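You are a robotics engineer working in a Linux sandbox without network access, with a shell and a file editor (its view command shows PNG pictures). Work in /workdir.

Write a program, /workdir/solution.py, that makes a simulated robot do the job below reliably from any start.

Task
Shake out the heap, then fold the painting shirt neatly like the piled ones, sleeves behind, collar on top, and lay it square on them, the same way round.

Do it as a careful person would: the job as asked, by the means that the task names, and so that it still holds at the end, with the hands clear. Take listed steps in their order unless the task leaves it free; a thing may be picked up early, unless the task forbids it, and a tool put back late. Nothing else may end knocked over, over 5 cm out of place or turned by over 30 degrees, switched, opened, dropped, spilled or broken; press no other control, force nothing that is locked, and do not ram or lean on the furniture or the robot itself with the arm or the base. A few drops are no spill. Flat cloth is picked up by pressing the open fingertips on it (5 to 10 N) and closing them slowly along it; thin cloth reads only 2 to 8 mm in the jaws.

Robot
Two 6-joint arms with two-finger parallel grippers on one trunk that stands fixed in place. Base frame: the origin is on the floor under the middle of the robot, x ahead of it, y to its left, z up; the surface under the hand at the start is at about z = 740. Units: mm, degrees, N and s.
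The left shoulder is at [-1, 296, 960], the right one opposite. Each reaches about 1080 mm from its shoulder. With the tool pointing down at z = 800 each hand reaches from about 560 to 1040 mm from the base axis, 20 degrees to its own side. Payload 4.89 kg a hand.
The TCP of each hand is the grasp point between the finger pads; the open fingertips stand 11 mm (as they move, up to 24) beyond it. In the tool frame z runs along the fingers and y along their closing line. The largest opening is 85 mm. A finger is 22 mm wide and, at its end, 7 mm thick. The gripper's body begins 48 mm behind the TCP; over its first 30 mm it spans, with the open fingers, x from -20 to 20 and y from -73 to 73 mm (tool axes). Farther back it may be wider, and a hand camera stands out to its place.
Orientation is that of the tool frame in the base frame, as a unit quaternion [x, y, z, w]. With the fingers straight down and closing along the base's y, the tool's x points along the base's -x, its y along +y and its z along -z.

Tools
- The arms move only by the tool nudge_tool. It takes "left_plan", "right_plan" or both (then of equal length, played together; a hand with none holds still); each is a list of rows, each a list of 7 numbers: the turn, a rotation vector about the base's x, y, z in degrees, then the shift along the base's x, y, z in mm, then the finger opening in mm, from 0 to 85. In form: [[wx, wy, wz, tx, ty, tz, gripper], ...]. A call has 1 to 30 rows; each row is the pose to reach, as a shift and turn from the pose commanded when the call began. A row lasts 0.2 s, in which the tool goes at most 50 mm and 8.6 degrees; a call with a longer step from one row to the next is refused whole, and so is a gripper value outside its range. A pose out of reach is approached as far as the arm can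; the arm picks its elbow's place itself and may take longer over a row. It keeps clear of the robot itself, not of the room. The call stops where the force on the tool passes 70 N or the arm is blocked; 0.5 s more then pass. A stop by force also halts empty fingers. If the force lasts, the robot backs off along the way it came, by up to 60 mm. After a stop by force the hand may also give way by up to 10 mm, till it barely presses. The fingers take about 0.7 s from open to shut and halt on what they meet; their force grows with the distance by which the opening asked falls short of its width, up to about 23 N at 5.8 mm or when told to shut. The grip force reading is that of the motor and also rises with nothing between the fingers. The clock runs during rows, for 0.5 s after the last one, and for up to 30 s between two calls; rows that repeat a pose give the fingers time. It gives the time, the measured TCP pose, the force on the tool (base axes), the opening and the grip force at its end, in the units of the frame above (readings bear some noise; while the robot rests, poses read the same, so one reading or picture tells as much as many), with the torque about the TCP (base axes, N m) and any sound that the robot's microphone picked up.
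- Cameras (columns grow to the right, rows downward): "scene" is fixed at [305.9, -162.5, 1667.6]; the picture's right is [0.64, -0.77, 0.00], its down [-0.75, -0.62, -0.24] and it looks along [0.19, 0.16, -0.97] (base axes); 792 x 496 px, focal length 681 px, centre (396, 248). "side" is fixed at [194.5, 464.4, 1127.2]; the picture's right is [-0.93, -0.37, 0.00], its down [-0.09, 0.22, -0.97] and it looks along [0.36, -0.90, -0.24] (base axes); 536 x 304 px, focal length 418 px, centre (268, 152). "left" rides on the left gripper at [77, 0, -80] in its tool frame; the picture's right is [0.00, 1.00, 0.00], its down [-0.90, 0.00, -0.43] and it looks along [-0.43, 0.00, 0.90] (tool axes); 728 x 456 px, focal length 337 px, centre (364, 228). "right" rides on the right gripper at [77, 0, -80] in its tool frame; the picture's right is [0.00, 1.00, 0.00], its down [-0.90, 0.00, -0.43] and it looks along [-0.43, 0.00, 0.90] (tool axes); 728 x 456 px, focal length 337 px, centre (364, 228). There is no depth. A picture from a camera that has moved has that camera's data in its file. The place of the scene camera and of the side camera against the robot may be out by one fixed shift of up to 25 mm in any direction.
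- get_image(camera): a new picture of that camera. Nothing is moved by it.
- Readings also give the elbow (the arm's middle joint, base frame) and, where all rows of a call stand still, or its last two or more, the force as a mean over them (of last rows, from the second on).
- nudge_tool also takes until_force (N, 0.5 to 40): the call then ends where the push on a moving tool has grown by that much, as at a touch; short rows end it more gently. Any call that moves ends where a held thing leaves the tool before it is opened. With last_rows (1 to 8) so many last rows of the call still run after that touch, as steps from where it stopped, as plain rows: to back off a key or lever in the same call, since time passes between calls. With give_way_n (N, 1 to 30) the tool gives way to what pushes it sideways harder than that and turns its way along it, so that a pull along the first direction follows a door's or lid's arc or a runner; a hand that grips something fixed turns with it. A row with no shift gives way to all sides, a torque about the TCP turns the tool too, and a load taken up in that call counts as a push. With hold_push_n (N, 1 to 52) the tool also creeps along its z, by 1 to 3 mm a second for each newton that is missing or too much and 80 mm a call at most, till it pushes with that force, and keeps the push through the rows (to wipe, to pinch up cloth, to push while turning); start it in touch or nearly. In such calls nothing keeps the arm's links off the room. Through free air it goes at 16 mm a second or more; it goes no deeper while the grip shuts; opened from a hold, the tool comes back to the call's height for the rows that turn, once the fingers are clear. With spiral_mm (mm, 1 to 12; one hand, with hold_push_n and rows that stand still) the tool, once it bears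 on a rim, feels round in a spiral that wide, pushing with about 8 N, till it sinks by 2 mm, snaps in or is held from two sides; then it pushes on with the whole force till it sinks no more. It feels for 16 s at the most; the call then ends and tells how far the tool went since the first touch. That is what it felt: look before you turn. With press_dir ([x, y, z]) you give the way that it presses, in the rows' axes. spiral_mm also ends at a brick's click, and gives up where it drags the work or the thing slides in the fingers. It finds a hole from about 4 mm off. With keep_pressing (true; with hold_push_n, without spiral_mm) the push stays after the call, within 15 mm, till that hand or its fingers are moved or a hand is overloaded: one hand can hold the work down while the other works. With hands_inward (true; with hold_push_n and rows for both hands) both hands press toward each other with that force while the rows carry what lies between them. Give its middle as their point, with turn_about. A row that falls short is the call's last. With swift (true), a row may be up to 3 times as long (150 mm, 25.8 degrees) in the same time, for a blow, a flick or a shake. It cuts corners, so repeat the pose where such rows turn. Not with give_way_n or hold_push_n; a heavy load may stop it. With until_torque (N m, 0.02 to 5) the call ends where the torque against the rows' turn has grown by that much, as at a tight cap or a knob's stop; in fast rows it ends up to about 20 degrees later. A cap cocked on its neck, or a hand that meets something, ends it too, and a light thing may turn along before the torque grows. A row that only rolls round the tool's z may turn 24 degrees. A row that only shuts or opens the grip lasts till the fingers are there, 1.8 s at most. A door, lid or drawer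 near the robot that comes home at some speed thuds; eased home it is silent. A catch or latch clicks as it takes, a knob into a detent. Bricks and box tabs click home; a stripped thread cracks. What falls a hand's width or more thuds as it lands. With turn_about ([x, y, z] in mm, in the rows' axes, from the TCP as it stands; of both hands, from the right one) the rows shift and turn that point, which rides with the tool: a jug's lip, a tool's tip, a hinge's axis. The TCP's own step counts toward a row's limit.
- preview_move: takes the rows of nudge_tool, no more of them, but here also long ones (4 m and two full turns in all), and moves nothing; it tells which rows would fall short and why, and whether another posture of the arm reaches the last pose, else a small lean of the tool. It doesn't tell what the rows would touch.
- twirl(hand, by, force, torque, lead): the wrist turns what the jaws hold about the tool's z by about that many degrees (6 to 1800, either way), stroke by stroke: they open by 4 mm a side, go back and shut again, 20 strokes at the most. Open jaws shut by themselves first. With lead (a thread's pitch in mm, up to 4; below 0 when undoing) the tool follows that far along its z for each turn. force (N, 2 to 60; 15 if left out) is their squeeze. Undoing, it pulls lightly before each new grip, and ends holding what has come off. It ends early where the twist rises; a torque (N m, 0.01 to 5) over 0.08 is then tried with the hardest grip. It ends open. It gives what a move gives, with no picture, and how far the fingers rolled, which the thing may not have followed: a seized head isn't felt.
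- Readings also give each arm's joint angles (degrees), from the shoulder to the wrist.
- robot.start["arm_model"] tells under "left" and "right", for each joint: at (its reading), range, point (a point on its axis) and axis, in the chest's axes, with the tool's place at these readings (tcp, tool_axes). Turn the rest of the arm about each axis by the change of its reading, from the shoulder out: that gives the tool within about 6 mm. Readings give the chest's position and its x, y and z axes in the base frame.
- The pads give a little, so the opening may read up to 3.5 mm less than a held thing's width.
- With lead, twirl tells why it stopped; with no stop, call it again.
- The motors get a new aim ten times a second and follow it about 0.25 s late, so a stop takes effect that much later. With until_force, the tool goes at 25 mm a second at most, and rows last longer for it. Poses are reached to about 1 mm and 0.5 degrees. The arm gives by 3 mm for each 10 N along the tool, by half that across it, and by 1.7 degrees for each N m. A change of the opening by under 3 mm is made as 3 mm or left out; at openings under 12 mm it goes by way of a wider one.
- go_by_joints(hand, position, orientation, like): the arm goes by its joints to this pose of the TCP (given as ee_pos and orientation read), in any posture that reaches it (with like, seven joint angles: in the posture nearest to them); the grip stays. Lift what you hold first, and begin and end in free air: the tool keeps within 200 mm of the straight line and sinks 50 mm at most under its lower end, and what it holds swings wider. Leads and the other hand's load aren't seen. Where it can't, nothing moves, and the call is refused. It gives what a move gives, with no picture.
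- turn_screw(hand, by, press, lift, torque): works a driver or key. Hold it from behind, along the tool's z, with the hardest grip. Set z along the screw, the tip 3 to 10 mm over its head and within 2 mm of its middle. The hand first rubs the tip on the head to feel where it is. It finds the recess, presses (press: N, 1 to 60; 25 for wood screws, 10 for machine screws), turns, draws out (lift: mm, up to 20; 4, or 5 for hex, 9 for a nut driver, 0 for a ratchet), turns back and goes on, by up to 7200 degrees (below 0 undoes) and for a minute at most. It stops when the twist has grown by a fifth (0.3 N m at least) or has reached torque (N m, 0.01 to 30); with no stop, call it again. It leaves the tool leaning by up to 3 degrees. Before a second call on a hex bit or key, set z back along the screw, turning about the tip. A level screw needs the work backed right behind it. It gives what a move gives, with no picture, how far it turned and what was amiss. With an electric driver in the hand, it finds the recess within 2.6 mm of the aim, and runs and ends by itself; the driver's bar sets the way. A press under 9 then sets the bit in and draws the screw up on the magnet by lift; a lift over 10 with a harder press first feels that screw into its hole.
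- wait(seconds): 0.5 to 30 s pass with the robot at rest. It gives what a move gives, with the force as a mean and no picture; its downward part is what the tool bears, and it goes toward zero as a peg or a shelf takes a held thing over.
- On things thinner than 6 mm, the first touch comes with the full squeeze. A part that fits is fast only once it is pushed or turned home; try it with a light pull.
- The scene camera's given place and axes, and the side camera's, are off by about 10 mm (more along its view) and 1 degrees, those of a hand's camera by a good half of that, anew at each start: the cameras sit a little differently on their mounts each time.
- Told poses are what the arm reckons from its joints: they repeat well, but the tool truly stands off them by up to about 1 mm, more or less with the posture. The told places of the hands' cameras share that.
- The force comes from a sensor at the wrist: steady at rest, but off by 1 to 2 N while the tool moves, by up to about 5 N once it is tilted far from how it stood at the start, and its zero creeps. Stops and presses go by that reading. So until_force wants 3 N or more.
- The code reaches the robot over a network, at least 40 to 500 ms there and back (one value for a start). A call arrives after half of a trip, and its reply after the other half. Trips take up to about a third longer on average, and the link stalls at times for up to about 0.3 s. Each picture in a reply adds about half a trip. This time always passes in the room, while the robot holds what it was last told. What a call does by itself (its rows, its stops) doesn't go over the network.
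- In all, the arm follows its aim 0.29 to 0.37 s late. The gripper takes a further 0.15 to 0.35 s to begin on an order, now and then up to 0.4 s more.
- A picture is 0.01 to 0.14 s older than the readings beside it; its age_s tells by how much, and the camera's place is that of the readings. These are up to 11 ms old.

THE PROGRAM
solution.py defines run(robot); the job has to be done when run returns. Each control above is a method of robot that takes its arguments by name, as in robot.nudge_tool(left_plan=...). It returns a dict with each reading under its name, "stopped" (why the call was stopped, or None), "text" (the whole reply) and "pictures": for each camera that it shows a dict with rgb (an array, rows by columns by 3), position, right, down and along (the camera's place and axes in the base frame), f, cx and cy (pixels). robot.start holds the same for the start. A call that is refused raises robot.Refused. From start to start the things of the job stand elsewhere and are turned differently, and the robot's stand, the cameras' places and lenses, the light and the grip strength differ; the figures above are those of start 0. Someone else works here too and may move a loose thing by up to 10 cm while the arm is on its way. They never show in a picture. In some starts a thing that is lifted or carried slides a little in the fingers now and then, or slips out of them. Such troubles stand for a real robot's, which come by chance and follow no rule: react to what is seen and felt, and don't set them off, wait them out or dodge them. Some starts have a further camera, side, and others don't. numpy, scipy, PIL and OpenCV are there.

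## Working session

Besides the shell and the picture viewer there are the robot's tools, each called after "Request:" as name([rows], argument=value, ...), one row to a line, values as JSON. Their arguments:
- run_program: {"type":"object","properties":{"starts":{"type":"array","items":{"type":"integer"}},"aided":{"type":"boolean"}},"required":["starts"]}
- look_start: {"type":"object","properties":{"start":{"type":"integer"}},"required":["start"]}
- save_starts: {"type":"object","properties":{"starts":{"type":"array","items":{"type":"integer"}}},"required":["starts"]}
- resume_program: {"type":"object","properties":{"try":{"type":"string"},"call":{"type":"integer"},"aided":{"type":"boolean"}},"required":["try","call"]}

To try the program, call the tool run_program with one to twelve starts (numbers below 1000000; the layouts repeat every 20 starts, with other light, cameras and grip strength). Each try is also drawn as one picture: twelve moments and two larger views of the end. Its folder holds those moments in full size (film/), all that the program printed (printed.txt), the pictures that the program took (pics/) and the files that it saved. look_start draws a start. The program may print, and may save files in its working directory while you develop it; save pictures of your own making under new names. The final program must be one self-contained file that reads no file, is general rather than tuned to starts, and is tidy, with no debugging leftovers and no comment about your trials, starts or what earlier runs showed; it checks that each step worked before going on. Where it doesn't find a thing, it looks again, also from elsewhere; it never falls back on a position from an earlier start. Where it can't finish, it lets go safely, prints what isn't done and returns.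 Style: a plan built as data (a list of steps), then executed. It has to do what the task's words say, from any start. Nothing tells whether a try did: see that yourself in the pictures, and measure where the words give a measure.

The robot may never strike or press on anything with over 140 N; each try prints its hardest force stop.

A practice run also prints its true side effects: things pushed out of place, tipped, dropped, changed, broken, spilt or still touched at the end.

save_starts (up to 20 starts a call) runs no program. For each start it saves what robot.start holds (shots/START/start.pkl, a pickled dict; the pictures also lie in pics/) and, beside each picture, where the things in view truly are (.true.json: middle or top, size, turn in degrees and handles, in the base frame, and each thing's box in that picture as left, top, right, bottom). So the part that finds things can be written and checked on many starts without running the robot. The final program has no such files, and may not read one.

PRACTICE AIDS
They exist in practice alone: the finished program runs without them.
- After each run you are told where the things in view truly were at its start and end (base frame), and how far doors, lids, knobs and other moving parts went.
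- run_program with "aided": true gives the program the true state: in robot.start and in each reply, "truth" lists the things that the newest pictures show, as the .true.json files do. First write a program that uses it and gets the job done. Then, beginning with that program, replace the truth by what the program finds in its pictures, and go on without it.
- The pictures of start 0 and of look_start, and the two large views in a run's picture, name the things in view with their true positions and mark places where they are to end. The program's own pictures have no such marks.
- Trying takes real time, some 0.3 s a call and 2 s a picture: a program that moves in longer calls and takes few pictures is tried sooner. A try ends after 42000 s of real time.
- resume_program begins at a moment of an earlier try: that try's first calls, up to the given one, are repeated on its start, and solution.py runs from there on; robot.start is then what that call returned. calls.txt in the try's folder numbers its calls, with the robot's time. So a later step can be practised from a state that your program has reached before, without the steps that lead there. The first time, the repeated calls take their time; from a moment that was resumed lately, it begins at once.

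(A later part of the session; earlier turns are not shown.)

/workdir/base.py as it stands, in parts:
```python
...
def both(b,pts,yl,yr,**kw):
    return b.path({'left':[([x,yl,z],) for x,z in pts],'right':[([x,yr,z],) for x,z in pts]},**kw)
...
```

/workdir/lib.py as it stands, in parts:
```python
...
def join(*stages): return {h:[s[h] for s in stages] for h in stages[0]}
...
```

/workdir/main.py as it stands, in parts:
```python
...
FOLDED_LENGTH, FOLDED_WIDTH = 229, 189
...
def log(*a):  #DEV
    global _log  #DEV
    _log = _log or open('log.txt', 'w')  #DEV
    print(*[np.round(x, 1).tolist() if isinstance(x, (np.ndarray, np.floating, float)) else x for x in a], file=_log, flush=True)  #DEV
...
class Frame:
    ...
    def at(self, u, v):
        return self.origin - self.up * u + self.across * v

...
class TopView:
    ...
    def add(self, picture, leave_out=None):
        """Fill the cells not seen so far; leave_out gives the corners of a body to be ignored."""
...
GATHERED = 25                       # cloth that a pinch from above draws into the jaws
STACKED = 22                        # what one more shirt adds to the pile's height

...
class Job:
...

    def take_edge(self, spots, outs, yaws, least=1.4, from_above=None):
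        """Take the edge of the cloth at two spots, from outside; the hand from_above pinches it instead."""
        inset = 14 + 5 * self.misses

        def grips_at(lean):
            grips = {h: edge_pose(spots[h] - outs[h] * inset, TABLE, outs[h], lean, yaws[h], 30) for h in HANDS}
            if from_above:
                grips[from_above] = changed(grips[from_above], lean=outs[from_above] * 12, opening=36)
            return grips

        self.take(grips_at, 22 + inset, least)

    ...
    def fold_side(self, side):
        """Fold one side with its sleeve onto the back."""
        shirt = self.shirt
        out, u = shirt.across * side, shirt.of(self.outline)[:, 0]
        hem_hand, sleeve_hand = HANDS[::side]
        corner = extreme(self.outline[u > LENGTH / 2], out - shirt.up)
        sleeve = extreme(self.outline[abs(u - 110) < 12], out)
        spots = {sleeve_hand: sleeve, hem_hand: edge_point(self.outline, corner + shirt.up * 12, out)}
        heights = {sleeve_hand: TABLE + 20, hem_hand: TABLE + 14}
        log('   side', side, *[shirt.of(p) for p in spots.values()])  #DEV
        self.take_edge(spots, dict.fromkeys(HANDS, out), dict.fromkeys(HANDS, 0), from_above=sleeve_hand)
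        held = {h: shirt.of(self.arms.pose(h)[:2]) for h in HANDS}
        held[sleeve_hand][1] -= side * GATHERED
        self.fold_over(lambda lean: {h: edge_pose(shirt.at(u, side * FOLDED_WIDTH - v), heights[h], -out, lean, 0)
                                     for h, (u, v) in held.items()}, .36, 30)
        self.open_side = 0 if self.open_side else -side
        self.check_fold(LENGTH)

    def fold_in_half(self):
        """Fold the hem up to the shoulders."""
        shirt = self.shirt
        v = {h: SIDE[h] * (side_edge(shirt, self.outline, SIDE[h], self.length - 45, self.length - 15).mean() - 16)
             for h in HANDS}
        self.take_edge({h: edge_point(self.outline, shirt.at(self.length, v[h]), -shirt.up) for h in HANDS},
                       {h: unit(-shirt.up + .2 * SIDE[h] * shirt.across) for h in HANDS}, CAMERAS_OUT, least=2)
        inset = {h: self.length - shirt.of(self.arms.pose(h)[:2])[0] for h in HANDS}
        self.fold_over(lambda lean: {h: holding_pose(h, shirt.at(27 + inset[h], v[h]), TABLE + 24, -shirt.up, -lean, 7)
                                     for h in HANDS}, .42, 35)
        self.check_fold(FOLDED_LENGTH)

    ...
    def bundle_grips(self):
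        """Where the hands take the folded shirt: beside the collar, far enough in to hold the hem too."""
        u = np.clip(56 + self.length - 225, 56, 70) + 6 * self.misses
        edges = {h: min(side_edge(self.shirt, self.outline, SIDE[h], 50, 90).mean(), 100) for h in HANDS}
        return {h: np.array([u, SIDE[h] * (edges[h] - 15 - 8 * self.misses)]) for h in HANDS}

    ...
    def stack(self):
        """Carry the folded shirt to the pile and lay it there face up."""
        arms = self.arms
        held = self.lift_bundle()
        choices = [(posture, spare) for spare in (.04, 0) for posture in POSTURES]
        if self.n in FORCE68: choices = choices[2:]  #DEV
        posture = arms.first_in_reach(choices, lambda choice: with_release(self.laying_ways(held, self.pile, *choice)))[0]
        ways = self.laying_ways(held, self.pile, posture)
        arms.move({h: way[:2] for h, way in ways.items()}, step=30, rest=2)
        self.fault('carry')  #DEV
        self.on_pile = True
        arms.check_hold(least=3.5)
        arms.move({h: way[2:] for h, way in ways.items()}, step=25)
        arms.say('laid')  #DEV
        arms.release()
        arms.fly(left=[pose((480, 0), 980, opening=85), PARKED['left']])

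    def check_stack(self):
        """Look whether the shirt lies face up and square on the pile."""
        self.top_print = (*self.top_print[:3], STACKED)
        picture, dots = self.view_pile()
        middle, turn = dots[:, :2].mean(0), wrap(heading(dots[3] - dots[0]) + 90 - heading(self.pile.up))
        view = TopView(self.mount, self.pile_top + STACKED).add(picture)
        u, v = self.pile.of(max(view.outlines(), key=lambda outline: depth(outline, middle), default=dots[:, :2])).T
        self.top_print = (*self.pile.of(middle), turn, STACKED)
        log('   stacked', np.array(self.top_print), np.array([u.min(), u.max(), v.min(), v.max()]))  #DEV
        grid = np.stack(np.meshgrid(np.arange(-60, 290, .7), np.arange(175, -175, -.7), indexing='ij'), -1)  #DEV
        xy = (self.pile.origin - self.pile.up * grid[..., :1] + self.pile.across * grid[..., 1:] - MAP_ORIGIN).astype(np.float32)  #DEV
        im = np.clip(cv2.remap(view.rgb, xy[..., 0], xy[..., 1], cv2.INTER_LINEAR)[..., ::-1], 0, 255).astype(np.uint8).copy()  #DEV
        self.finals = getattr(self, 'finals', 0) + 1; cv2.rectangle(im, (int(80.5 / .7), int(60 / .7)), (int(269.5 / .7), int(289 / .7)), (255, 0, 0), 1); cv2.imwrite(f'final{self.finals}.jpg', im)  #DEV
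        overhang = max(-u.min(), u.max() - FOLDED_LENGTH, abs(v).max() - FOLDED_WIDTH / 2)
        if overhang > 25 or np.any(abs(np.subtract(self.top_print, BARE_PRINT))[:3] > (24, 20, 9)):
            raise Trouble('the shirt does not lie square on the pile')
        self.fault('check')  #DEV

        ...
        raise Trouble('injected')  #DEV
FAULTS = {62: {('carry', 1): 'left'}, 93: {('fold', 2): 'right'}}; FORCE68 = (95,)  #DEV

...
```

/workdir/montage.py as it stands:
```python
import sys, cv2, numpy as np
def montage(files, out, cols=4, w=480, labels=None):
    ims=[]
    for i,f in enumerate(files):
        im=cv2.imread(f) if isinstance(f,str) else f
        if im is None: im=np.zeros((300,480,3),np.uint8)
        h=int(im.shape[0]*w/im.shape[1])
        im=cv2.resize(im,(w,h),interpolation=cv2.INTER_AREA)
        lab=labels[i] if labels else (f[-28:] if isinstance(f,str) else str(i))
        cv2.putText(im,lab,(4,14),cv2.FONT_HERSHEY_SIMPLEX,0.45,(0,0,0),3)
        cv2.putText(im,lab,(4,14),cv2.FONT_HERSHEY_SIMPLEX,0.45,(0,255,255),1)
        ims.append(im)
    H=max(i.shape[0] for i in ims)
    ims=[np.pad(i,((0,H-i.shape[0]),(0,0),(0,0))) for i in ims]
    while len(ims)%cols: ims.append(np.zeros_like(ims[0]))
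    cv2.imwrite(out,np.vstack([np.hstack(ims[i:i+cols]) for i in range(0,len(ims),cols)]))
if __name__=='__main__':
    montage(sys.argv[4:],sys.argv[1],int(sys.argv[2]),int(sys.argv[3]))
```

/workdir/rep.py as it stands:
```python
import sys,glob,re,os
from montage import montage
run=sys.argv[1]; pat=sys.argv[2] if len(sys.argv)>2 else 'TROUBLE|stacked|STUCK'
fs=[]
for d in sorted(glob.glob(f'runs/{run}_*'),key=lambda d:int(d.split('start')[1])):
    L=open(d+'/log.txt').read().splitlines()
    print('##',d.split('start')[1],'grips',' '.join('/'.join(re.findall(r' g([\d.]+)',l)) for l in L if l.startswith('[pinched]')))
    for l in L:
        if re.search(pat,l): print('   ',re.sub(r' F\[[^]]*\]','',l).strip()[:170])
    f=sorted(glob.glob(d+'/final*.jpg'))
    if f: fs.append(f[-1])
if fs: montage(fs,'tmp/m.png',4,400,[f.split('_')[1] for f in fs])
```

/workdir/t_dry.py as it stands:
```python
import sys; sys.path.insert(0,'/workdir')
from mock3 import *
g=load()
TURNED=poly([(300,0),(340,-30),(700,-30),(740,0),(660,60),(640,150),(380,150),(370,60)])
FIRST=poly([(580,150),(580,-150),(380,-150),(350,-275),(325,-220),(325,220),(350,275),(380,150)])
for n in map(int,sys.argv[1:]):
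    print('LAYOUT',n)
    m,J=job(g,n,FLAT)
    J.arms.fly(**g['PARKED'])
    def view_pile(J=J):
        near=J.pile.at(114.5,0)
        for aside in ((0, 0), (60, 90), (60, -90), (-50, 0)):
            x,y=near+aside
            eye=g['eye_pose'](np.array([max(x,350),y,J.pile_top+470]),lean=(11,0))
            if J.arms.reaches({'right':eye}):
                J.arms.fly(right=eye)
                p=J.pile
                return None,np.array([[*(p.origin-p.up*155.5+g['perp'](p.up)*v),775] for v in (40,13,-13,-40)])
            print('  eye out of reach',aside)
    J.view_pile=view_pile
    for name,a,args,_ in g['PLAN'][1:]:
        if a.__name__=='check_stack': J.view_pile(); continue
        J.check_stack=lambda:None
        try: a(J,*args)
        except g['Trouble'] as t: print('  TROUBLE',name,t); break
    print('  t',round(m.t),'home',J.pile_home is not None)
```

View /workdir/tmp/m.png

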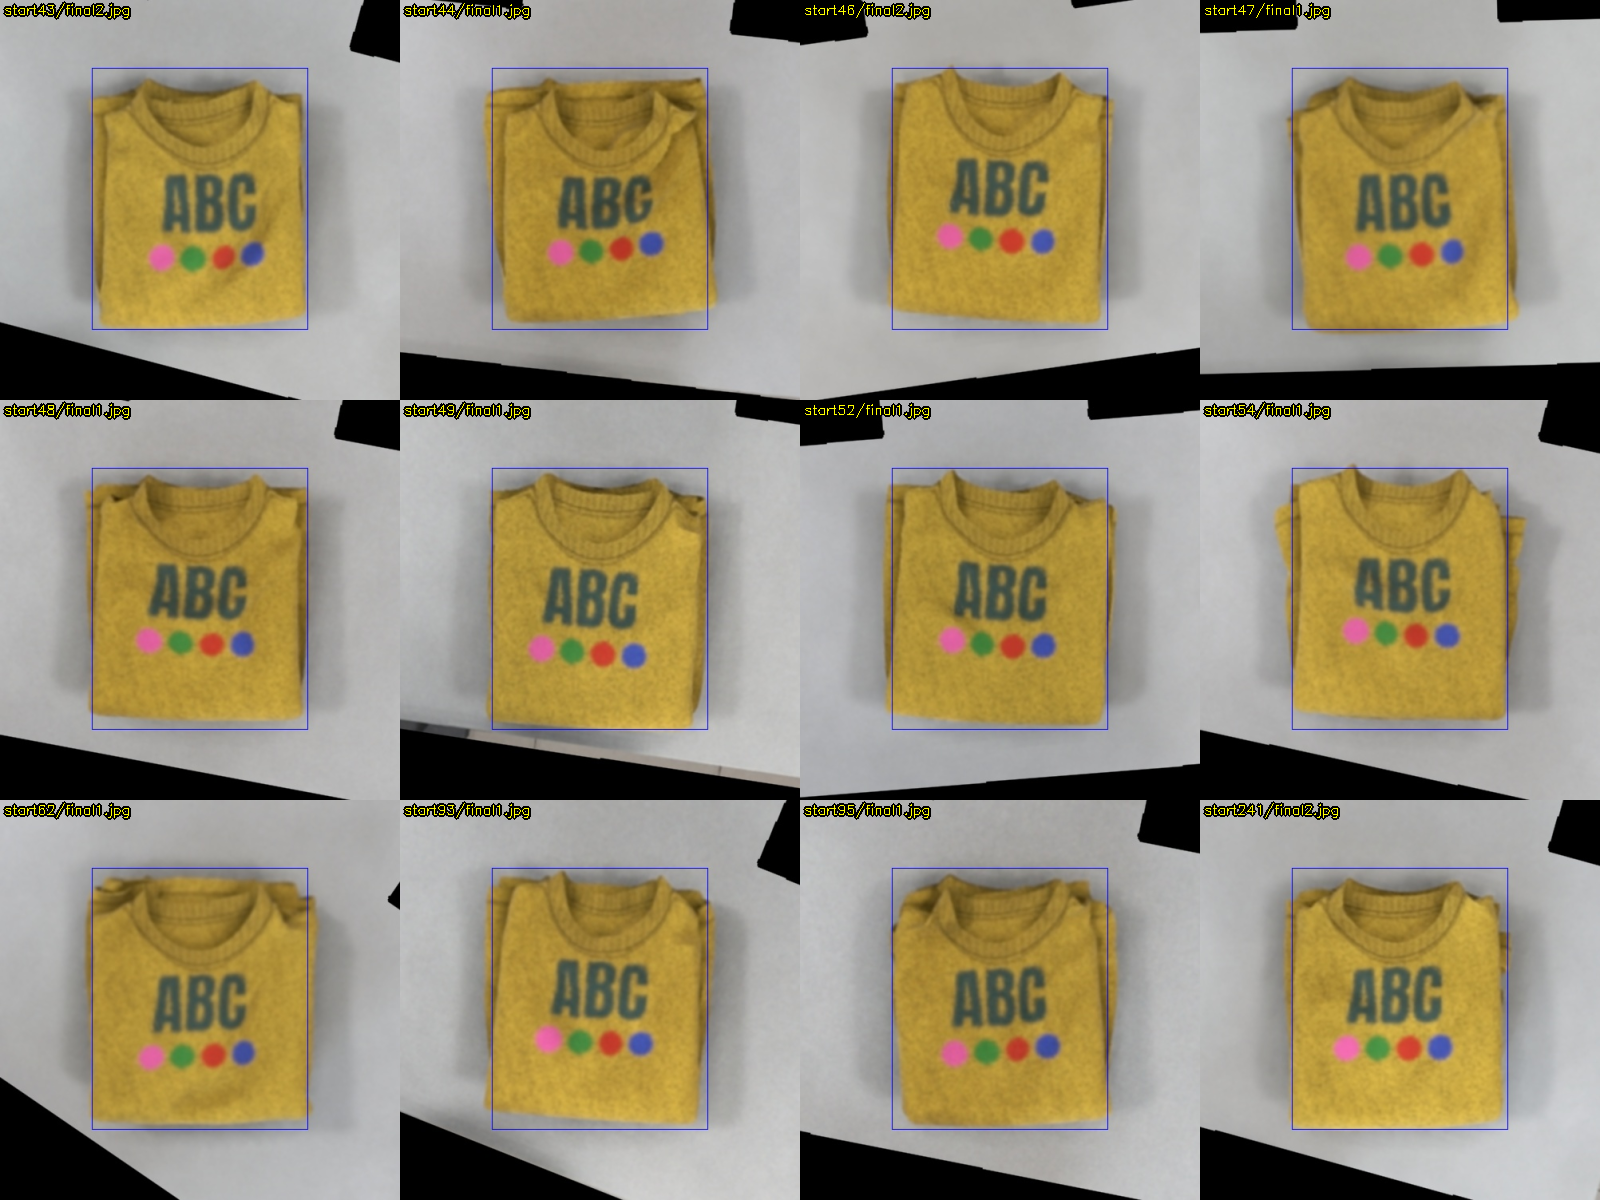

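```bash
cd /workdir && grep -A45 "fold in the left" runs/030_start54/log.txt | sed 's/ F\[[^]]*\]//g' | grep -v truth | cut -c1-190; python3 - <<'EOF'
import glob
from montage import montage
fs=[];lab=[]
for n in (54,44,52):
    f=sorted(glob.glob(f'runs/030_start{n}/top*.jpg'))
    f=f[-4:] if n!=44 else f[-4:]
    fs+=f; lab+=[f'{n} {x[-9:]}' for x in f]
montage(fs,'tmp/m.png',4,400,lab)
EOF
```

```text
== fold in the left side 145.1
   side 1 [116.5, 191.9] [425.1, 156.6]
   choice 35
      settled 751.2 5.4 743.3 4.6
[pinched] t=156.3  l:[713, 159, 749, 0, 0, 35] g2.3 r:[405, 194, 744, 0, 0, 12] g3.5
   choice 35
[folded] t=160.3  l:[714, 63, 756, 0, 0, -35] g2.3 r:[404, 51, 761, 0, 0, -35] g3.5
   frame [289.3, 26.1] 178.6 429.9
   edges [[87, 88, 88, 88, 88, 90, 90, 91, 92, 94, 93, 94]]
== fold in the right side 169.4
   side -1 [117.4, -192.6] [417.1, -156.9]
   choice 35
      settled 743.3 5.3 751.3 5.8
[pinched] t=180.4  l:[403, -156, 744, -1, 0, -12] g3.5 r:[702, -127, 750, -1, -1, -35] g2.9
   choice 35
[folded] t=184.4  l:[406, -12, 761, -1, 1, 35] g3.5 r:[705, -30, 755, -1, 1, 35] g2.9
   frame [286.8, 14.6] -179.8 432.2
   edges [[87, 87, 88, 87, 88, 88, 89, 91, 92, 93, 94, 94, 94], [87, 88, 89, 90, 91, 93, 95, 95, 94, 93, 93, 93, 93]]
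== fold the hem up to the collar 192.0
   choice 35
[pinched] t=200.8  l:[713, 91, 744, -79, 34, 7] g2.3 r:[714, -59, 744, 79, 35, -7] g2.3
   choice 35
[folded] t=205.7  l:[320, 93, 762, -92, -35, 7] g2.3 r:[319, -64, 763, 92, -35, -7] g1.7
   frame [275.4, 11.7] -177.3 236.7
   edges [[100, 106, 104, 102, 100, 98], [91, 105, 103, 103, 99, 97]]
== have the pile in reach of both hands 211.5
   pile [480.7, -341.5] 12.4 774.4
   choice (0, (58, 42, 20))
== lay the shirt on the pile 213.7
   choice 35
[pinched] t=222.8  l:[339, 99, 750, -98, -35, 6] g8.4 r:[347, -70, 748, 104, -34, -9] g7.2
[taut] t=227.2 stopped in row 4 (right hand): the force on the tool changed by as much as was asked; the  l:[490, 114, 984, -87, 0, 10] g8.1 r:[499, -70, 985, 93, 1, -10] g6.7
   preview left hand would fall short: row 3 (row 3: the arm would meet the other arm; short by 13.0 mm and 0.0 degrees; no clear posture reaches the last pose f
   choice ((58, 42, 20), 0.04)
[laid] t=235.6  l:[405, -269, 792, -70, 35, 30] g8.1 r:[443, -439, 792, 98, 43, -2] g6.7
== check that it lies square 240.5
   stacked [144.7, -1.2, -3.2, 22.0] [-1.0, 218.9, -108.4, 108.2]
== have the pile back in its place 242.4
== clear the hands 242.4
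```

View /workdir/tmp/m.png

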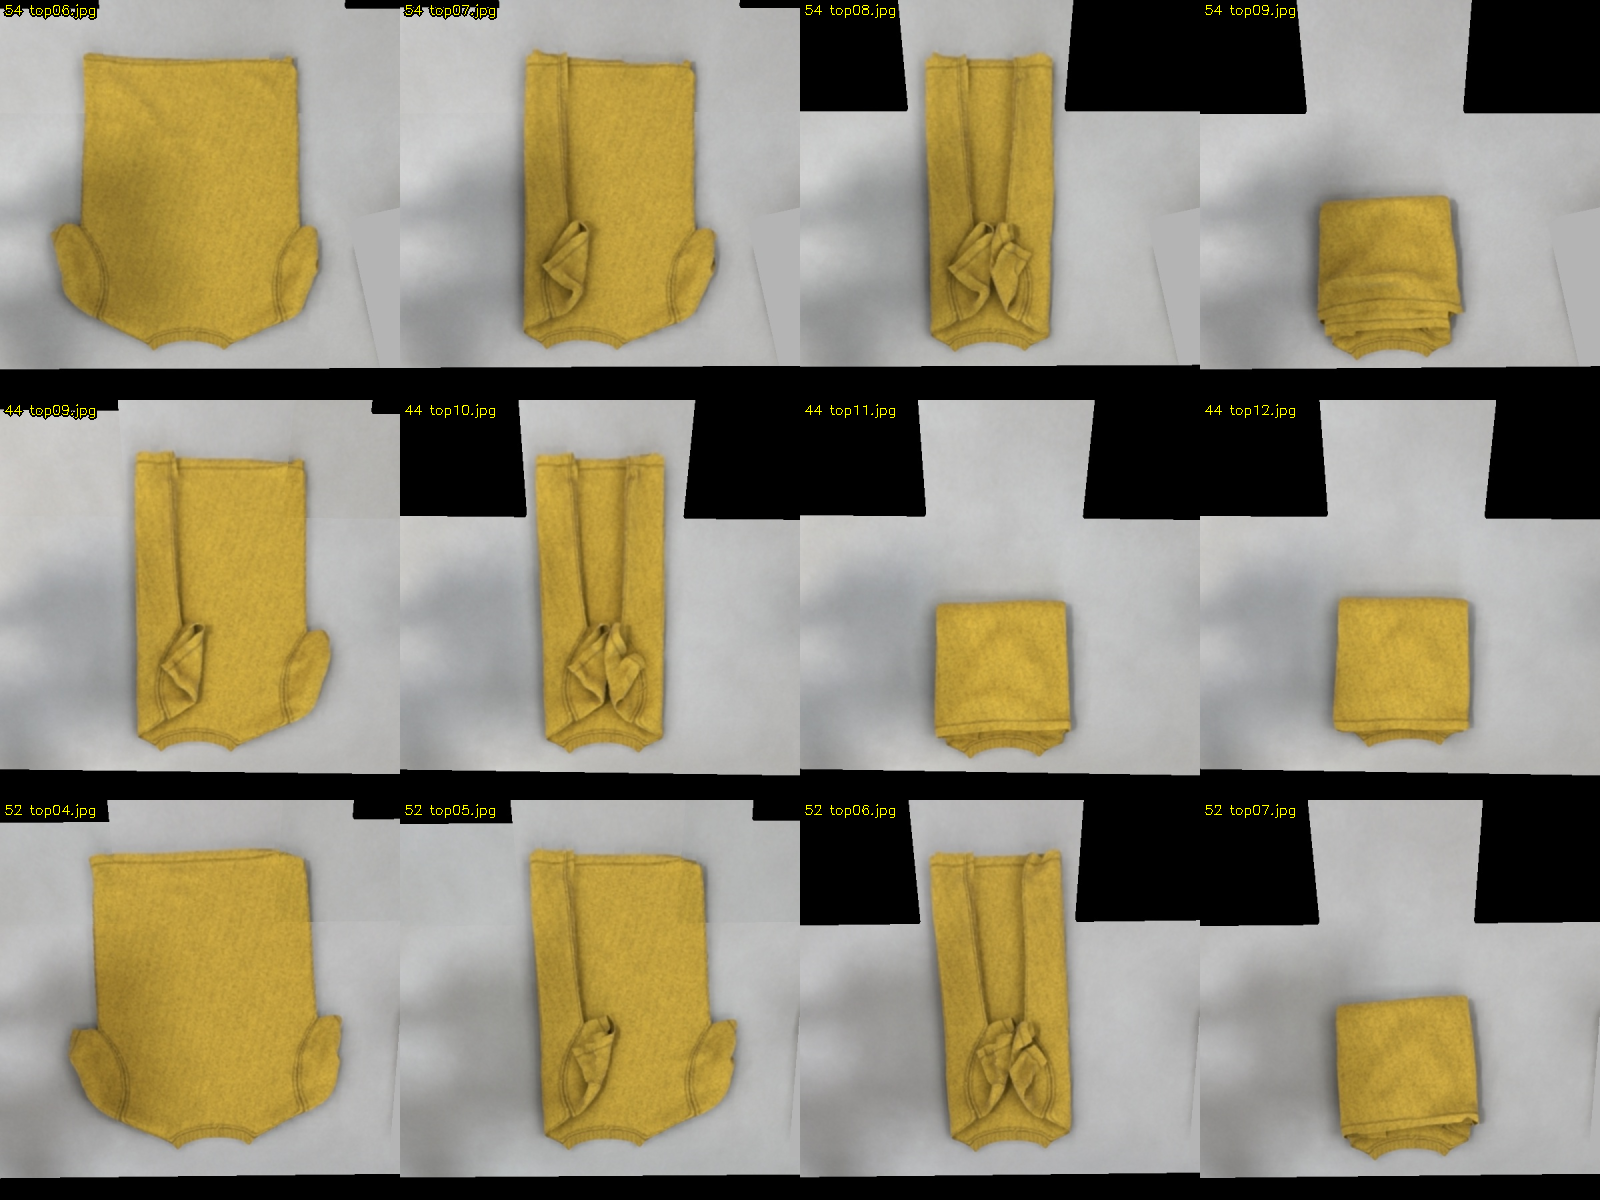

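```bash
cd /workdir && cat > stats.py <<'EOF'
import glob,re,sys,numpy as np
rows=[]
for run in sys.argv[1:]:
  for d in sorted(glob.glob(f'runs/{run}_*')):
    T=open(d+'/log.txt').read()
    if 'stacked' not in T: continue
    T=T[:T.index('\n',T.index('stacked'))]
    E=[eval(x) for x in re.findall(r'edges (.*)',T)]
    half=E[-1]; both=E[-2]
    L=float(re.findall(r'frame .* ([\d.]+)\n   edges',T)[-1])
    st=[eval(x) for x in re.findall(r'\[[^]]*\]',T[T.rindex('stacked'):])]
    seg=T[T.rindex('== fold the hem'):]; g=re.findall(r' g([\d.]+)',seg)[:4]
    r=[np.mean(both[0][:3]),np.mean(both[1][:3]),np.mean(both[0][5:8]),np.mean(both[1][5:8]),np.mean(both[0][-2:]),np.mean(both[1][-2:]),max(np.add(*half)),L,*st[0][:3],*st[1],st[1][3]-st[1][2]]
    rows.append(r); print(d[5:].replace('_start',' ').ljust(8),' '.join(f'{x:4.0f}' for x in r),*g)
print('mean    ',' '.join(f'{x:4.0f}' for x in np.mean(rows,0))); print('std     ',' '.join(f'{x:4.1f}' for x in np.std(rows,0)))
EOF
echo "         topL topR midL midR hemL hemR  Wx    L   du   dv turn umin umax vmin vmax    W"; python3 stats.py 029 030
```

```text
         topL topR midL midR hemL hemR  Wx    L   du   dv turn umin umax vmin vmax    W
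029 20     94   88   94   90   93   92  200  228  158    8   -2   11  221  -92  104  196 3.7 3.1 3.1 2.8
029 31     93   93   94   94   96   94  198  225  151    2   -4    3  215 -101   97  198 3.1 3.1 2.8 3.1
029 42     90   87   90   93   93   93  199  231  155    4   -2    7  224  -90  102  192 3.2 2.8 3.2 2.8
029 50     89   88   91   90   92   91  200  230  149   15   -3    6  220  -90  104  194 2.7 2.7 2.7 2.3
029 58     92   90   91   93   92   94  204  226  165   -5    5    9  223 -104  100  205 3.6 4.0 3.6 3.6
029 59     99   85   97   87   96   94  199  233  154   -1    3   11  222 -100  102  202 4.0 3.2 3.6 2.9
029 65     92   95   94   92   92   91  195  226  147    2   -2    5  215  -94   98  193 4.3 3.2 4.1 2.9
029 69     91   93   93   94   96   95  205  234  154    7   -3    5  227  -95  103  197 3.3 2.2 3.0 2.2
029 73     90   89   95   93   93   94  204  234  151    8   -2    6  226  -92  103  195 3.2 2.0 2.9 2.0
029 76     90   90   93   90   93   92  197  228  157    0    3    7  222 -100  103  202 2.9 2.9 2.4 2.4
029 97     92   91   91   93   92   92  197  232  149   13   -3    5  223  -93  105  198 2.5 2.5 2.5 2.0
030 241    87   89   92   93   94   96  211  230  157    6    0   11  227  -96  101  197 3.6 2.0 3.3 2.0
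030 43     87   84   89   89   90   90  188  231  165   -7    2   12  227  -92   96  187 2.8 2.8 2.8 2.8
030 44     87   88   90   93   94   94  200  229  158   -6    6   10  221 -101  101  202 3.0 3.0 2.2 3.0
030 46     90   88   93   90   92   92  197  232  150    3   -3    0  222  -98   98  196 3.2 3.2 2.9 3.2
030 47     89   87   90   91   92   92  199  232  163   -5    3   10  231 -103   97  200 3.6 3.2 3.2 2.7
030 48     87   88   90   90   93   93  198  229  153    4   -2    8  219  -94  100  194 3.2 2.8 3.2 2.8
030 49     89   87   88   89   90   90  190  229  161   11   -4    6  228  -94   98  192 3.6 2.9 3.1 2.3
030 52     89   92   90   96   96   96  206  234  154    2   -4    4  223 -101  101  202 2.9 3.2 2.9 2.3
030 54     87   88   89   94   94   93  211  237  145   -1   -3   -1  219 -108  108  217 2.3 2.3 2.3 1.7
030 62     91  101   94   98   93   94  199  225  164    2    3    9  222 -102   99  201 3.6 4.0 3.6 3.6
030 93     85   88   90   92   94   94  203  234  152    4   -3    5  222  -99  100  199 2.8 2.0 2.0 2.0
030 95     89   88   89   90   92   92  200  229  159   -2    5    7  225 -102   94  196 3.2 2.9 2.9 2.5
mean       90   89   92   92   93   93  200  230  155    3   -0    7  223  -97  101  198
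std       2.8  3.5  2.2  2.4  1.7  1.7  5.3  3.1  5.7  5.7  3.2  3.3  3.7  5.0  3.1  5.7
```

```bash
cd /workdir && cp main.py main_v5.py && python3 - <<'EOF'
s=open('main.py').read()
def rep(a,b,n=1):
    global s
    assert s.count(a)==n,(a,s.count(a))
    s=s.replace(a,b)
rep("def take_edge(self, spots, outs, yaws, least=1.4, from_above=None):","def take_edge(self, spots, outs, yaws, inset=14, least=1.4, from_above=None):")
rep("        inset = 14 + 5 * self.misses\n","        inset += 5 * self.misses\n")
rep("CAMERAS_OUT, least=2)","CAMERAS_OUT, inset=19, least=2)")
rep("        held[sleeve_hand][1] -= side * GATHERED\n","        held[sleeve_hand][1] -= side * GATHERED\n        held[hem_hand][1] += side * TAPER\n")
rep("STACKED = 22 ","TAPER = 6                           # the hem is folded this much narrower, to stay hidden behind the chest\nSTACKED = 22 ")
rep("shirt.at(27 + inset[h], v[h])","shirt.at(31 + inset[h], v[h])")
rep("np.clip(56 + self.length - 225, 56, 70)","np.clip(61 + self.length - FOLDED_LENGTH, 57, 71)")
rep("""        overhang = max(-u.min(), u.max() - FOLDED_LENGTH, abs(v).max() - FOLDED_WIDTH / 2)
""","""        overhang = max(-u.min(), u.max() - FOLDED_LENGTH, abs(v).max() - FOLDED_WIDTH / 2, np.ptp(v) - FOLDED_WIDTH)
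""")
rep("FAULTS = {62: {('carry', 1): 'left'}, 93: {('fold', 2): 'right'}}; FORCE68 = (95,)  #DEV","FAULTS = {72: {('check', 1): 'both'}, 79: {('check', 1): 'both'}, 85: {('carry', 1): 'right'}, 67: {('hang', 2): 'left'}, 53: {('fold', 3): 'left'}}  #DEV")
rep("        if self.n in FORCE68: choices = choices[2:]  #DEV\n","")
open('main.py','w').write(s)
EOF
cp main.py solution.py; python3 t_dry.py 14; grep -h "^== fold in the left" runs/029_*/log.txt -m1 | awk '{print $NF}' | paste - <(ls -d runs/029_*)
```

```text
LAYOUT 14
call 24 fold_in_half:863 take_edge:667 take:653 {'right straight': (11, [753, -73, 831])}
  t 105 home False
201.0	runs/029_start20
183.4	runs/029_start31
229.0	runs/029_start42
143.9	runs/029_start50
214.1	runs/029_start58
210.4	runs/029_start59
142.2	runs/029_start65
206.3	runs/029_start69
136.1	runs/029_start73
218.2	runs/029_start76
153.3	runs/029_start87
202.6	runs/029_start97
```

Request:
run_program(starts=[72,79,85,67,53,74,34,60,51,70,78,96], aided=true)

```text
start 72: the program ran to its end; ended at 410 s after 244 calls; force stops 0; side effects: none; picture: runs/031_start72/film.png
truly, at the start (base frame, mm): yellow painting shirt middle [423.0, -61.0, 772.0], its own corners (two of the hem, then the upper outer ends) [[344.0, -65.0, 741.0], [416.0, -57.0, 741.0], [472.0, -159.0, 741.0], [368.0, 16.0, 741.0]], the middle of its top edge [507.0, -83.0, 745.0], 20% lying open; folded painting shirt middle [400.0, -414.0, 771.0], turned -95.0 degrees; folded painting shirt middle [410.0, -416.0, 750.0], turned -98.0 degrees
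truly, at the end (base frame, mm): yellow painting shirt middle [401.0, -417.0, 793.0], its own corners (two of the hem, then the upper outer ends) [[511.0, -370.0, 797.0], [474.0, -471.0, 793.0], [420.0, -456.0, 806.0], [413.0, -377.0, 787.0]], the middle of its top edge [500.0, -421.0, 788.0], 29% lying open; folded painting shirt middle [404.0, -415.0, 771.0], turned -96.0 degrees

start 79: the program ran to its end; ended at 637 s after 379 calls; force stops 0; side effects: none; picture: runs/031_start79/film.png
truly, at the start (base frame, mm): yellow painting shirt middle [417.0, -229.0, 772.0], its own corners (two of the hem, then the upper outer ends) [[496.0, -224.0, 741.0], [424.0, -233.0, 741.0], [368.0, -131.0, 741.0], [472.0, -306.0, 741.0]], the middle of its top edge [333.0, -207.0, 745.0], 20% lying open; folded painting shirt middle [374.0, -635.0, 771.0], turned -118.0 degrees; folded painting shirt middle [383.0, -632.0, 750.0], turned -120.0 degrees
truly, at the end (base frame, mm): yellow painting shirt middle [378.0, -626.0, 794.0], its own corners (two of the hem, then the upper outer ends) [[489.0, -623.0, 791.0], [439.0, -705.0, 792.0], [373.0, -665.0, 790.0], [403.0, -584.0, 790.0]], the middle of its top edge [476.0, -670.0, 789.0], 28% lying open; folded painting shirt middle [388.0, -634.0, 771.0], turned -115.0 degrees; folded painting shirt middle [394.0, -631.0, 750.0], turned -117.0 degrees

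start 85: the program ran to its end; ended at 907 s after 501 calls; force stops 0; side effects: none; picture: runs/031_start85/film.png
truly, at the start (base frame, mm): yellow painting shirt middle [473.0, -211.0, 772.0], its own corners (two of the hem, then the upper outer ends) [[394.0, -215.0, 741.0], [466.0, -207.0, 741.0], [523.0, -309.0, 741.0], [418.0, -134.0, 741.0]], the middle of its top edge [557.0, -233.0, 745.0], 20% lying open; folded painting shirt middle [466.0, -688.0, 771.0], turned -114.0 degrees; folded painting shirt middle [475.0, -684.0, 750.0], turned -117.0 degrees
truly, at the end (base frame, mm): yellow painting shirt middle [454.0, -677.0, 794.0], its own corners (two of the hem, then the upper outer ends) [[565.0, -659.0, 789.0], [533.0, -754.0, 795.0], [441.0, -712.0, 790.0], [471.0, -645.0, 789.0]], the middle of its top edge [558.0, -716.0, 786.0], 28% lying open; folded painting shirt middle [481.0, -688.0, 771.0], turned -111.0 degrees; folded painting shirt middle [488.0, -688.0, 750.0], turned -112.0 degrees

start 67: the program ran to its end; ended at 480 s after 246 calls; force stops 0; side effects: none; picture: runs/031_start67/film.png
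truly, at the start (base frame, mm): yellow painting shirt middle [423.0, -111.0, 772.0], its own corners (two of the hem, then the upper outer ends) [[344.0, -115.0, 741.0], [416.0, -107.0, 741.0], [472.0, -209.0, 741.0], [368.0, -34.0, 741.0]], the middle of its top edge [507.0, -133.0, 745.0], 20% lying open; folded painting shirt middle [356.0, -473.0, 771.0], turned -92.0 degrees; folded painting shirt middle [366.0, -472.0, 750.0], turned -95.0 degrees
truly, at the end (base frame, mm): yellow painting shirt middle [343.0, -465.0, 794.0], its own corners (two of the hem, then the upper outer ends) [[450.0, -423.0, 795.0], [435.0, -519.0, 791.0], [342.0, -514.0, 803.0], [341.0, -455.0, 795.0]], the middle of its top edge [450.0, -474.0, 786.0], 29% lying open; folded painting shirt middle [351.0, -469.0, 771.0], turned -93.0 degrees; folded painting shirt middle [361.0, -470.0, 750.0], turned -95.0 degrees

start 53: the program ran to its end; ended at 528 s after 268 calls; force stops 0; side effects: none; picture: runs/031_start53/film.png
truly, at the start (base frame, mm): yellow painting shirt middle [423.0, -111.0, 772.0], its own corners (two of the hem, then the upper outer ends) [[344.0, -115.0, 741.0], [416.0, -107.0, 741.0], [472.0, -209.0, 741.0], [368.0, -34.0, 741.0]], the middle of its top edge [507.0, -133.0, 745.0], 20% lying open; folded painting shirt middle [356.0, -520.0, 771.0], turned -69.0 degrees; folded painting shirt middle [364.0, -512.0, 750.0], turned -72.0 degrees
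truly, at the end (base frame, mm): yellow painting shirt middle [345.0, -521.0, 794.0], its own corners (two of the hem, then the upper outer ends) [[425.0, -443.0, 792.0], [449.0, -522.0, 793.0], [336.0, -514.0, 792.0], [334.0, -463.0, 790.0]], the middle of its top edge [443.0, -482.0, 789.0], 29% lying open; folded painting shirt middle [360.0, -519.0, 771.0], turned -69.0 degrees; folded painting shirt middle [369.0, -510.0, 750.0], turned -72.0 degrees

start 74: the program ran to its end; ended at 348 s after 188 calls; force stops 0; side effects: none; picture: runs/031_start74/film.png
truly, at the start (base frame, mm): yellow painting shirt middle [417.0, -29.0, 772.0], its own corners (two of the hem, then the upper outer ends) [[496.0, -25.0, 741.0], [424.0, -33.0, 741.0], [368.0, 69.0, 741.0], [472.0, -106.0, 741.0]], the middle of its top edge [333.0, -7.0, 745.0], 20% lying open; folded painting shirt middle [369.0, -368.0, 771.0], turned -78.0 degrees; folded painting shirt middle [379.0, -356.0, 750.0], turned -81.0 degrees
truly, at the end (base frame, mm): yellow painting shirt middle [362.0, -365.0, 794.0], its own corners (two of the hem, then the upper outer ends) [[448.0, -300.0, 792.0], [472.0, -383.0, 792.0], [376.0, -400.0, 788.0], [362.0, -302.0, 790.0]], the middle of its top edge [464.0, -340.0, 789.0], 28% lying open; folded painting shirt middle [373.0, -367.0, 771.0], turned -79.0 degrees; folded painting shirt middle [383.0, -355.0, 750.0], turned -81.0 degrees

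start 34: the program ran to its end; ended at 310 s after 178 calls; force stops 0; side effects: none; picture: runs/031_start34/film.png
truly, at the start (base frame, mm): yellow painting shirt middle [417.0, -29.0, 772.0], its own corners (two of the hem, then the upper outer ends) [[496.0, -24.0, 741.0], [424.0, -33.0, 741.0], [368.0, 69.0, 741.0], [472.0, -106.0, 741.0]], the middle of its top edge [333.0, -7.0, 745.0], 20% lying open; folded painting shirt middle [369.0, -368.0, 771.0], turned -78.0 degrees; folded painting shirt middle [380.0, -356.0, 750.0], turned -81.0 degrees
truly, at the end (base frame, mm): yellow painting shirt middle [358.0, -364.0, 794.0], its own corners (two of the hem, then the upper outer ends) [[455.0, -313.0, 791.0], [458.0, -380.0, 791.0], [368.0, -422.0, 797.0], [351.0, -331.0, 795.0]], the middle of its top edge [464.0, -348.0, 787.0], 27% lying open; folded painting shirt middle [373.0, -368.0, 771.0], turned -78.0 degrees; folded painting shirt middle [383.0, -355.0, 750.0], turned -80.0 degrees

start 60: the program ran to its end; ended at 401 s after 220 calls; force stops 0; side effects: none; picture: runs/031_start60/film.png
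truly, at the start (base frame, mm): yellow painting shirt middle [467.0, -179.0, 772.0], its own corners (two of the hem, then the upper outer ends) [[546.0, -174.0, 741.0], [474.0, -183.0, 741.0], [418.0, -81.0, 741.0], [522.0, -256.0, 741.0]], the middle of its top edge [383.0, -157.0, 745.0], 20% lying open; folded painting shirt middle [446.0, -648.0, 771.0], turned -104.0 degrees; folded painting shirt middle [456.0, -648.0, 750.0], turned -107.0 degrees
truly, at the end (base frame, mm): yellow painting shirt middle [441.0, -634.0, 794.0], its own corners (two of the hem, then the upper outer ends) [[546.0, -629.0, 797.0], [525.0, -696.0, 792.0], [441.0, -681.0, 795.0], [443.0, -609.0, 787.0]], the middle of its top edge [542.0, -667.0, 787.0], 27% lying open; folded painting shirt middle [451.0, -645.0, 771.0], turned -106.0 degrees; folded painting shirt middle [459.0, -647.0, 750.0], turned -107.0 degrees

start 51: the program ran to its end; ended at 537 s after 322 calls; force stops 0; side effects: none; picture: runs/031_start51/film.png
truly, at the start (base frame, mm): yellow painting shirt middle [423.0, -111.0, 772.0], its own corners (two of the hem, then the upper outer ends) [[344.0, -115.0, 741.0], [416.0, -107.0, 741.0], [472.0, -209.0, 741.0], [368.0, -34.0, 741.0]], the middle of its top edge [507.0, -133.0, 745.0], 20% lying open; folded painting shirt middle [405.0, -538.0, 771.0], turned -121.0 degrees; folded painting shirt middle [414.0, -535.0, 750.0], turned -123.0 degrees
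truly, at the end (base frame, mm): yellow painting shirt middle [414.0, -527.0, 793.0], its own corners (two of the hem, then the upper outer ends) [[530.0, -539.0, 793.0], [474.0, -616.0, 791.0], [390.0, -579.0, 791.0], [423.0, -492.0, 787.0]], the middle of its top edge [505.0, -581.0, 787.0], 29% lying open; folded painting shirt middle [417.0, -537.0, 771.0], turned -117.0 degrees; folded painting shirt middle [424.0, -535.0, 750.0], turned -119.0 degrees

start 70: the program ran to its end; ended at 261 s after 149 calls; force stops 0; side effects: none; picture: runs/031_start70/film.png
truly, at the start (base frame, mm): yellow painting shirt middle [423.0, -111.0, 772.0], its own corners (two of the hem, then the upper outer ends) [[344.0, -115.0, 741.0], [416.0, -107.0, 741.0], [472.0, -209.0, 741.0], [368.0, -34.0, 741.0]], the middle of its top edge [507.0, -133.0, 745.0], 20% lying open; folded painting shirt middle [385.0, -490.0, 771.0], turned -105.0 degrees; folded painting shirt middle [394.0, -490.0, 750.0], turned -108.0 degrees
truly, at the end (base frame, mm): yellow painting shirt middle [376.0, -480.0, 794.0], its own corners (two of the hem, then the upper outer ends) [[490.0, -452.0, 795.0], [459.0, -549.0, 790.0], [375.0, -521.0, 789.0], [378.0, -431.0, 798.0]], the middle of its top edge [472.0, -499.0, 788.0], 29% lying open; folded painting shirt middle [386.0, -486.0, 771.0], turned -100.0 degrees

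start 78: the program ran to its end; ended at 339 s after 207 calls; force stops 0; side effects: none; picture: runs/031_start78/film.png
truly, at the start (base frame, mm): yellow painting shirt middle [417.0, -229.0, 772.0], its own corners (two of the hem, then the upper outer ends) [[496.0, -224.0, 741.0], [424.0, -233.0, 741.0], [368.0, -131.0, 741.0], [472.0, -306.0, 741.0]], the middle of its top edge [333.0, -207.0, 745.0], 20% lying open; folded painting shirt middle [400.0, -629.0, 771.0], turned -80.0 degrees; folded painting shirt middle [411.0, -617.0, 750.0], turned -82.0 degrees
truly, at the end (base frame, mm): yellow painting shirt middle [380.0, -625.0, 794.0], its own corners (two of the hem, then the upper outer ends) [[471.0, -574.0, 791.0], [477.0, -644.0, 796.0], [396.0, -677.0, 790.0], [373.0, -578.0, 791.0]], the middle of its top edge [485.0, -610.0, 789.0], 27% lying open; folded painting shirt middle [401.0, -624.0, 771.0], turned -81.0 degrees; folded painting shirt middle [411.0, -615.0, 750.0], turned -82.0 degrees

start 96: the program ran to its end; ended at 277 s after 185 calls; force stops 0; side effects: none; picture: runs/031_start96/film.png
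truly, at the start (base frame, mm): yellow painting shirt middle [417.0, -129.0, 772.0], its own corners (two of the hem, then the upper outer ends) [[496.0, -124.0, 741.0], [424.0, -133.0, 741.0], [368.0, -31.0, 741.0], [472.0, -206.0, 741.0]], the middle of its top edge [333.0, -107.0, 745.0], 20% lying open; folded painting shirt middle [416.0, -636.0, 771.0], turned -98.0 degrees; folded painting shirt middle [426.0, -640.0, 750.0], turned -101.0 degrees
truly, at the end (base frame, mm): yellow painting shirt middle [409.0, -630.0, 795.0], its own corners (two of the hem, then the upper outer ends) [[515.0, -604.0, 791.0], [507.0, -669.0, 797.0], [401.0, -680.0, 799.0], [391.0, -593.0, 797.0]], the middle of its top edge [510.0, -641.0, 788.0], 27% lying open; folded painting shirt middle [421.0, -633.0, 771.0], turned -100.0 degrees; folded painting shirt middle [430.0, -639.0, 750.0], turned -101.0 degrees
```

```bash
cd /workdir; diff main.py solution.py && echo same; python3 rep.py 031 'TROUBLE|stacked|STUCK|FAULT' | grep -v '^##.*xxxx' | cut -c1-150; echo "         topL topR midL midR hemL hemR  Wx    L   du   dv turn umin umax vmin vmax    W"; python3 stats.py 031
```

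```text
same
## 34 grips 3.6/2.4 3.6/3.6 3.1/4.3 0.0/2.4 3.1/3.1 1.9/2.4 1.9/4.3 3.1/2.4 4.0/4.3 7.9/7.6
    TROUBLE shake the shirt out and spread it face down (the fingers missed the cloth)
    stacked [151.5, 9.8, -4.1, 22.0] [8.3, 223.3, -88.5, 100.8]
## 51 grips 3.7/2.1 0.0/2.3 3.7/3.9 2.3/3.2 2.3/4.8 4.4/2.3 4.8/4.4 7.6/7.1 8.5/2.8 2.3/3.2 3.2/4.4 2.1/2.1 2.3/3.2 3.9/1.2 3.9/2.1 3.7/4.4 9.2/8.5
    TROUBLE shake the shirt out and spread it face down (the fingers missed the cloth)
    TROUBLE lay the shirt on the pile (stopped in row 4 (left hand): the held thing left the tool; the commanded pose is now the measured one)
    TROUBLE fold in the right side (the fingers missed the cloth)
    stacked [146.5, 13.2, -1.9, 22.0] [8.0, 220.8, -92.0, 106.5]
    stacked [146.3, 13.1, -1.9, 22.0] [7.0, 220.1, -92.5, 105.9]
## 53 grips 2.3/2.3 2.3/3.2 2.0/4.4 3.6/2.0 3.2/3.6 2.9/2.9 2.9/2.9 1.6/2.3 4.0/6.4 6.4/5.6 2.3/2.9 2.3/4.0 4.8/2.3 4.0/3.6 8.5/7.2
    FAULT fold left
    TROUBLE fold the hem up to the collar (injected)
    stacked [154.8, 0.3, -0.3, 22.0] [8.1, 223.7, -103.3, 100.4]
## 60 grips 2.4/3.6 4.0/2.8 3.2/3.2 2.4/2.4 4.8/3.6 2.8/2.4 2.4/2.4 4.0/2.4 4.4/4.4 8.4/8.0
    stacked [150.7, 8.5, -2.2, 22.0] [6.8, 220.5, -87.5, 100.9]
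    stacked [150.6, 8.2, -2.3, 22.0] [6.6, 220.0, -87.7, 100.5]
## 67 grips 2.7/2.7 0.0/2.1 3.3/3.3 3.9/2.7 1.5/2.1 4.5/5.1 6.3/6.9 1.5/2.4 1.5/4.5 3.9/2.4 2.7/2.7 8.4/7.2
    TROUBLE shake the shirt out and spread it face down (the fingers missed the cloth)
    FAULT hang left
    TROUBLE shake the shirt out and spread it face down (injected)
    stacked [151.1, 3.1, -3.1, 22.0] [3.9, 224.7, -100.0, 100.9]
    stacked [151.2, 3.0, -3.0, 22.0] [4.1, 224.3, -99.6, 100.5]
## 70 grips 1.9/3.5 1.9/3.2 2.4/5.7 4.1/2.7 4.3/4.1 6.8/8.1
    stacked [160.2, 1.9, 1.5, 22.0] [10.8, 221.8, -97.1, 100.5]
    stacked [160.1, 2.1, 1.4, 22.0] [10.9, 221.6, -96.8, 100.4]
## 72 grips 3.1/2.5 2.5/2.5 2.5/3.1 4.0/1.9 3.1/3.7 8.4/7.1 85.2/3.1 2.5/2.8 2.5/4.0 1.9/2.8 1.9/3.7 3.7/2.8 3.7/3.7 9.3/7.1
    stacked [164.5, 3.2, 0.6, 22.0] [8.1, 235.4, -101.6, 99.2]
    FAULT check both
    TROUBLE check that it lies square (injected)
    stacked [151.2, -2.8, -1.4, 22.0] [6.1, 217.0, -106.8, 98.3]
## 74 grips 3.1/2.3 3.6/2.9 2.9/3.1 0.8/2.3 4.7/4.4 2.3/3.1 2.3/3.6 3.9/2.3 3.9/3.6 8.3/4.7 8.8/6.8
    TROUBLE shake the shirt out and spread it face down (the fingers missed the cloth)
    TROUBLE lay the shirt on the pile (the fingers missed the cloth)
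    stacked [148.9, -2.6, 3.0, 22.0] [4.7, 219.7, -97.6, 97.2]
## 78 grips 2.4/2.4 2.4/3.2 2.4/2.7 1.2/1.5 3.6/5.3 2.4/2.0 2.4/3.2 4.1/2.4 4.1/4.1 7.7/8.0
    TROUBLE shake the shirt out and spread it face down (the fingers missed the cloth)
    stacked [164.0, 1.7, -0.5, 22.0] [8.8, 231.5, -93.8, 95.7]
    stacked [164.2, 1.7, -0.5, 22.0] [9.6, 231.7, -94.0, 95.6]
## 79 grips 2.3/2.9 4.4/2.9 3.2/4.0 0.0/2.9 3.6/4.0 2.3/3.2 2.3/3.6 4.0/2.3 2.9/2.9 8.8/7.5 85.2/4.4 2.3/4.0 1.6/3.2 2.3/3.2 2.3/2.3 2.0/2.3 2.3/5.2 3
    TROUBLE shake the shirt out and spread it face down (the fingers missed the cloth)
    stacked [150.1, 3.1, -1.0, 22.0] [8.4, 225.7, -93.7, 95.1]
    FAULT check both
    TROUBLE check that it lies square (injected)
    stacked [151.8, -5.9, 2.3, 22.0] [8.5, 221.2, -98.2, 93.5]
    stacked [151.7, -6.0, 2.3, 22.0] [8.2, 220.4, -98.3, 93.3]
## 85 grips 5.5/2.3 2.7/2.3 2.3/3.9 3.1/2.0 3.5/3.5 8.6/7.4 3.5/3.5 3.5/2.0 2.3/2.7 3.9/2.7 3.1/3.1 2.3/2.3 5.1/5.1 7.0/5.1 5.1/2.7 2.7/2.7 2.7/1.6 4.
    FAULT carry right
    TROUBLE lay the shirt on the pile (injected)
    TROUBLE shake the shirt out and spread it face down (the cloth slipped out of the fingers)
    TROUBLE shake the shirt out and spread it face down (the cloth slipped out of the fingers)
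    stacked [165.3, -0.4, 2.6, 22.0] [10.6, 242.4, -94.4, 100.8]
    stacked [165.3, -0.2, 2.6, 22.0] [10.2, 241.8, -94.2, 100.5]
## 96 grips 2.4/2.4 3.6/2.4 2.8/3.2 2.0/2.4 2.0/4.1 3.6/2.4 3.6/4.3 7.6/7.1
    stacked [154.2, -7.0, 4.2, 22.0] [8.2, 220.9, -96.4, 95.0]
    stacked [154.3, -7.3, 4.2, 22.0] [8.3, 220.9, -97.1, 94.7]
         topL topR midL midR hemL hemR  Wx    L   du   dv turn umin umax vmin vmax    W
031 34     87   91   90   93   90   90  188  229  152   10   -4    8  223  -88  101  189 4.0 4.3 3.6 3.6
031 51     92   89   96   93   95   94  198  226  146   13   -2    8  221  -92  106  198 3.7 4.4 3.7 3.9
031 53     87  103   88  103   92   92  201  230  155    0   -0    8  224 -103  100  204 4.0 3.6 3.6 3.2
031 60     87   86   92   89   90   89  187  229  151    8   -2    7  220  -88  101  188 4.4 4.4 4.0 4.0
031 67     94   91   94   95   95   94  204  235  151    3   -3    4  225 -100  101  201 2.7 2.7 2.4 2.7
031 70     97   97   93   99   91   92  201  225  160    2    2   11  222  -97  100  198 4.3 4.1 4.1 4.1
031 72     96   92   95   92   92   91  193  234  164    3    1    8  235 -102   99  201 3.1 3.7 2.8 3.1
031 74     90   84   90   88   90   90  196  231  149   -3    3    5  220  -98   97  195 3.9 3.6 3.6 3.1
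031 78     91   88   91   91   90   90  190  235  164    2   -0    9  232  -94   96  190 4.1 4.1 3.6 3.6
031 79     88   86   88   89   90   89  187  232  150    3   -1    8  226  -94   95  189 2.9 2.9 2.9 2.3
031 85     89   86   90   90   90   90  187  233  165   -0    3   11  242  -94  101  195 3.9 3.5 3.5 3.1
031 96     87   87   90   88   90   89  187  228  154   -7    4    8  221  -96   95  191 3.6 4.3 3.2 3.6
mean       91   90   91   93   91   91  193  230  155    3   -0    8  226  -95   99  195
std       3.6  5.0  2.5  4.4  1.9  1.7  6.2  3.2  6.4  5.3  2.5  1.9  6.7  4.6  3.1  5.2
```

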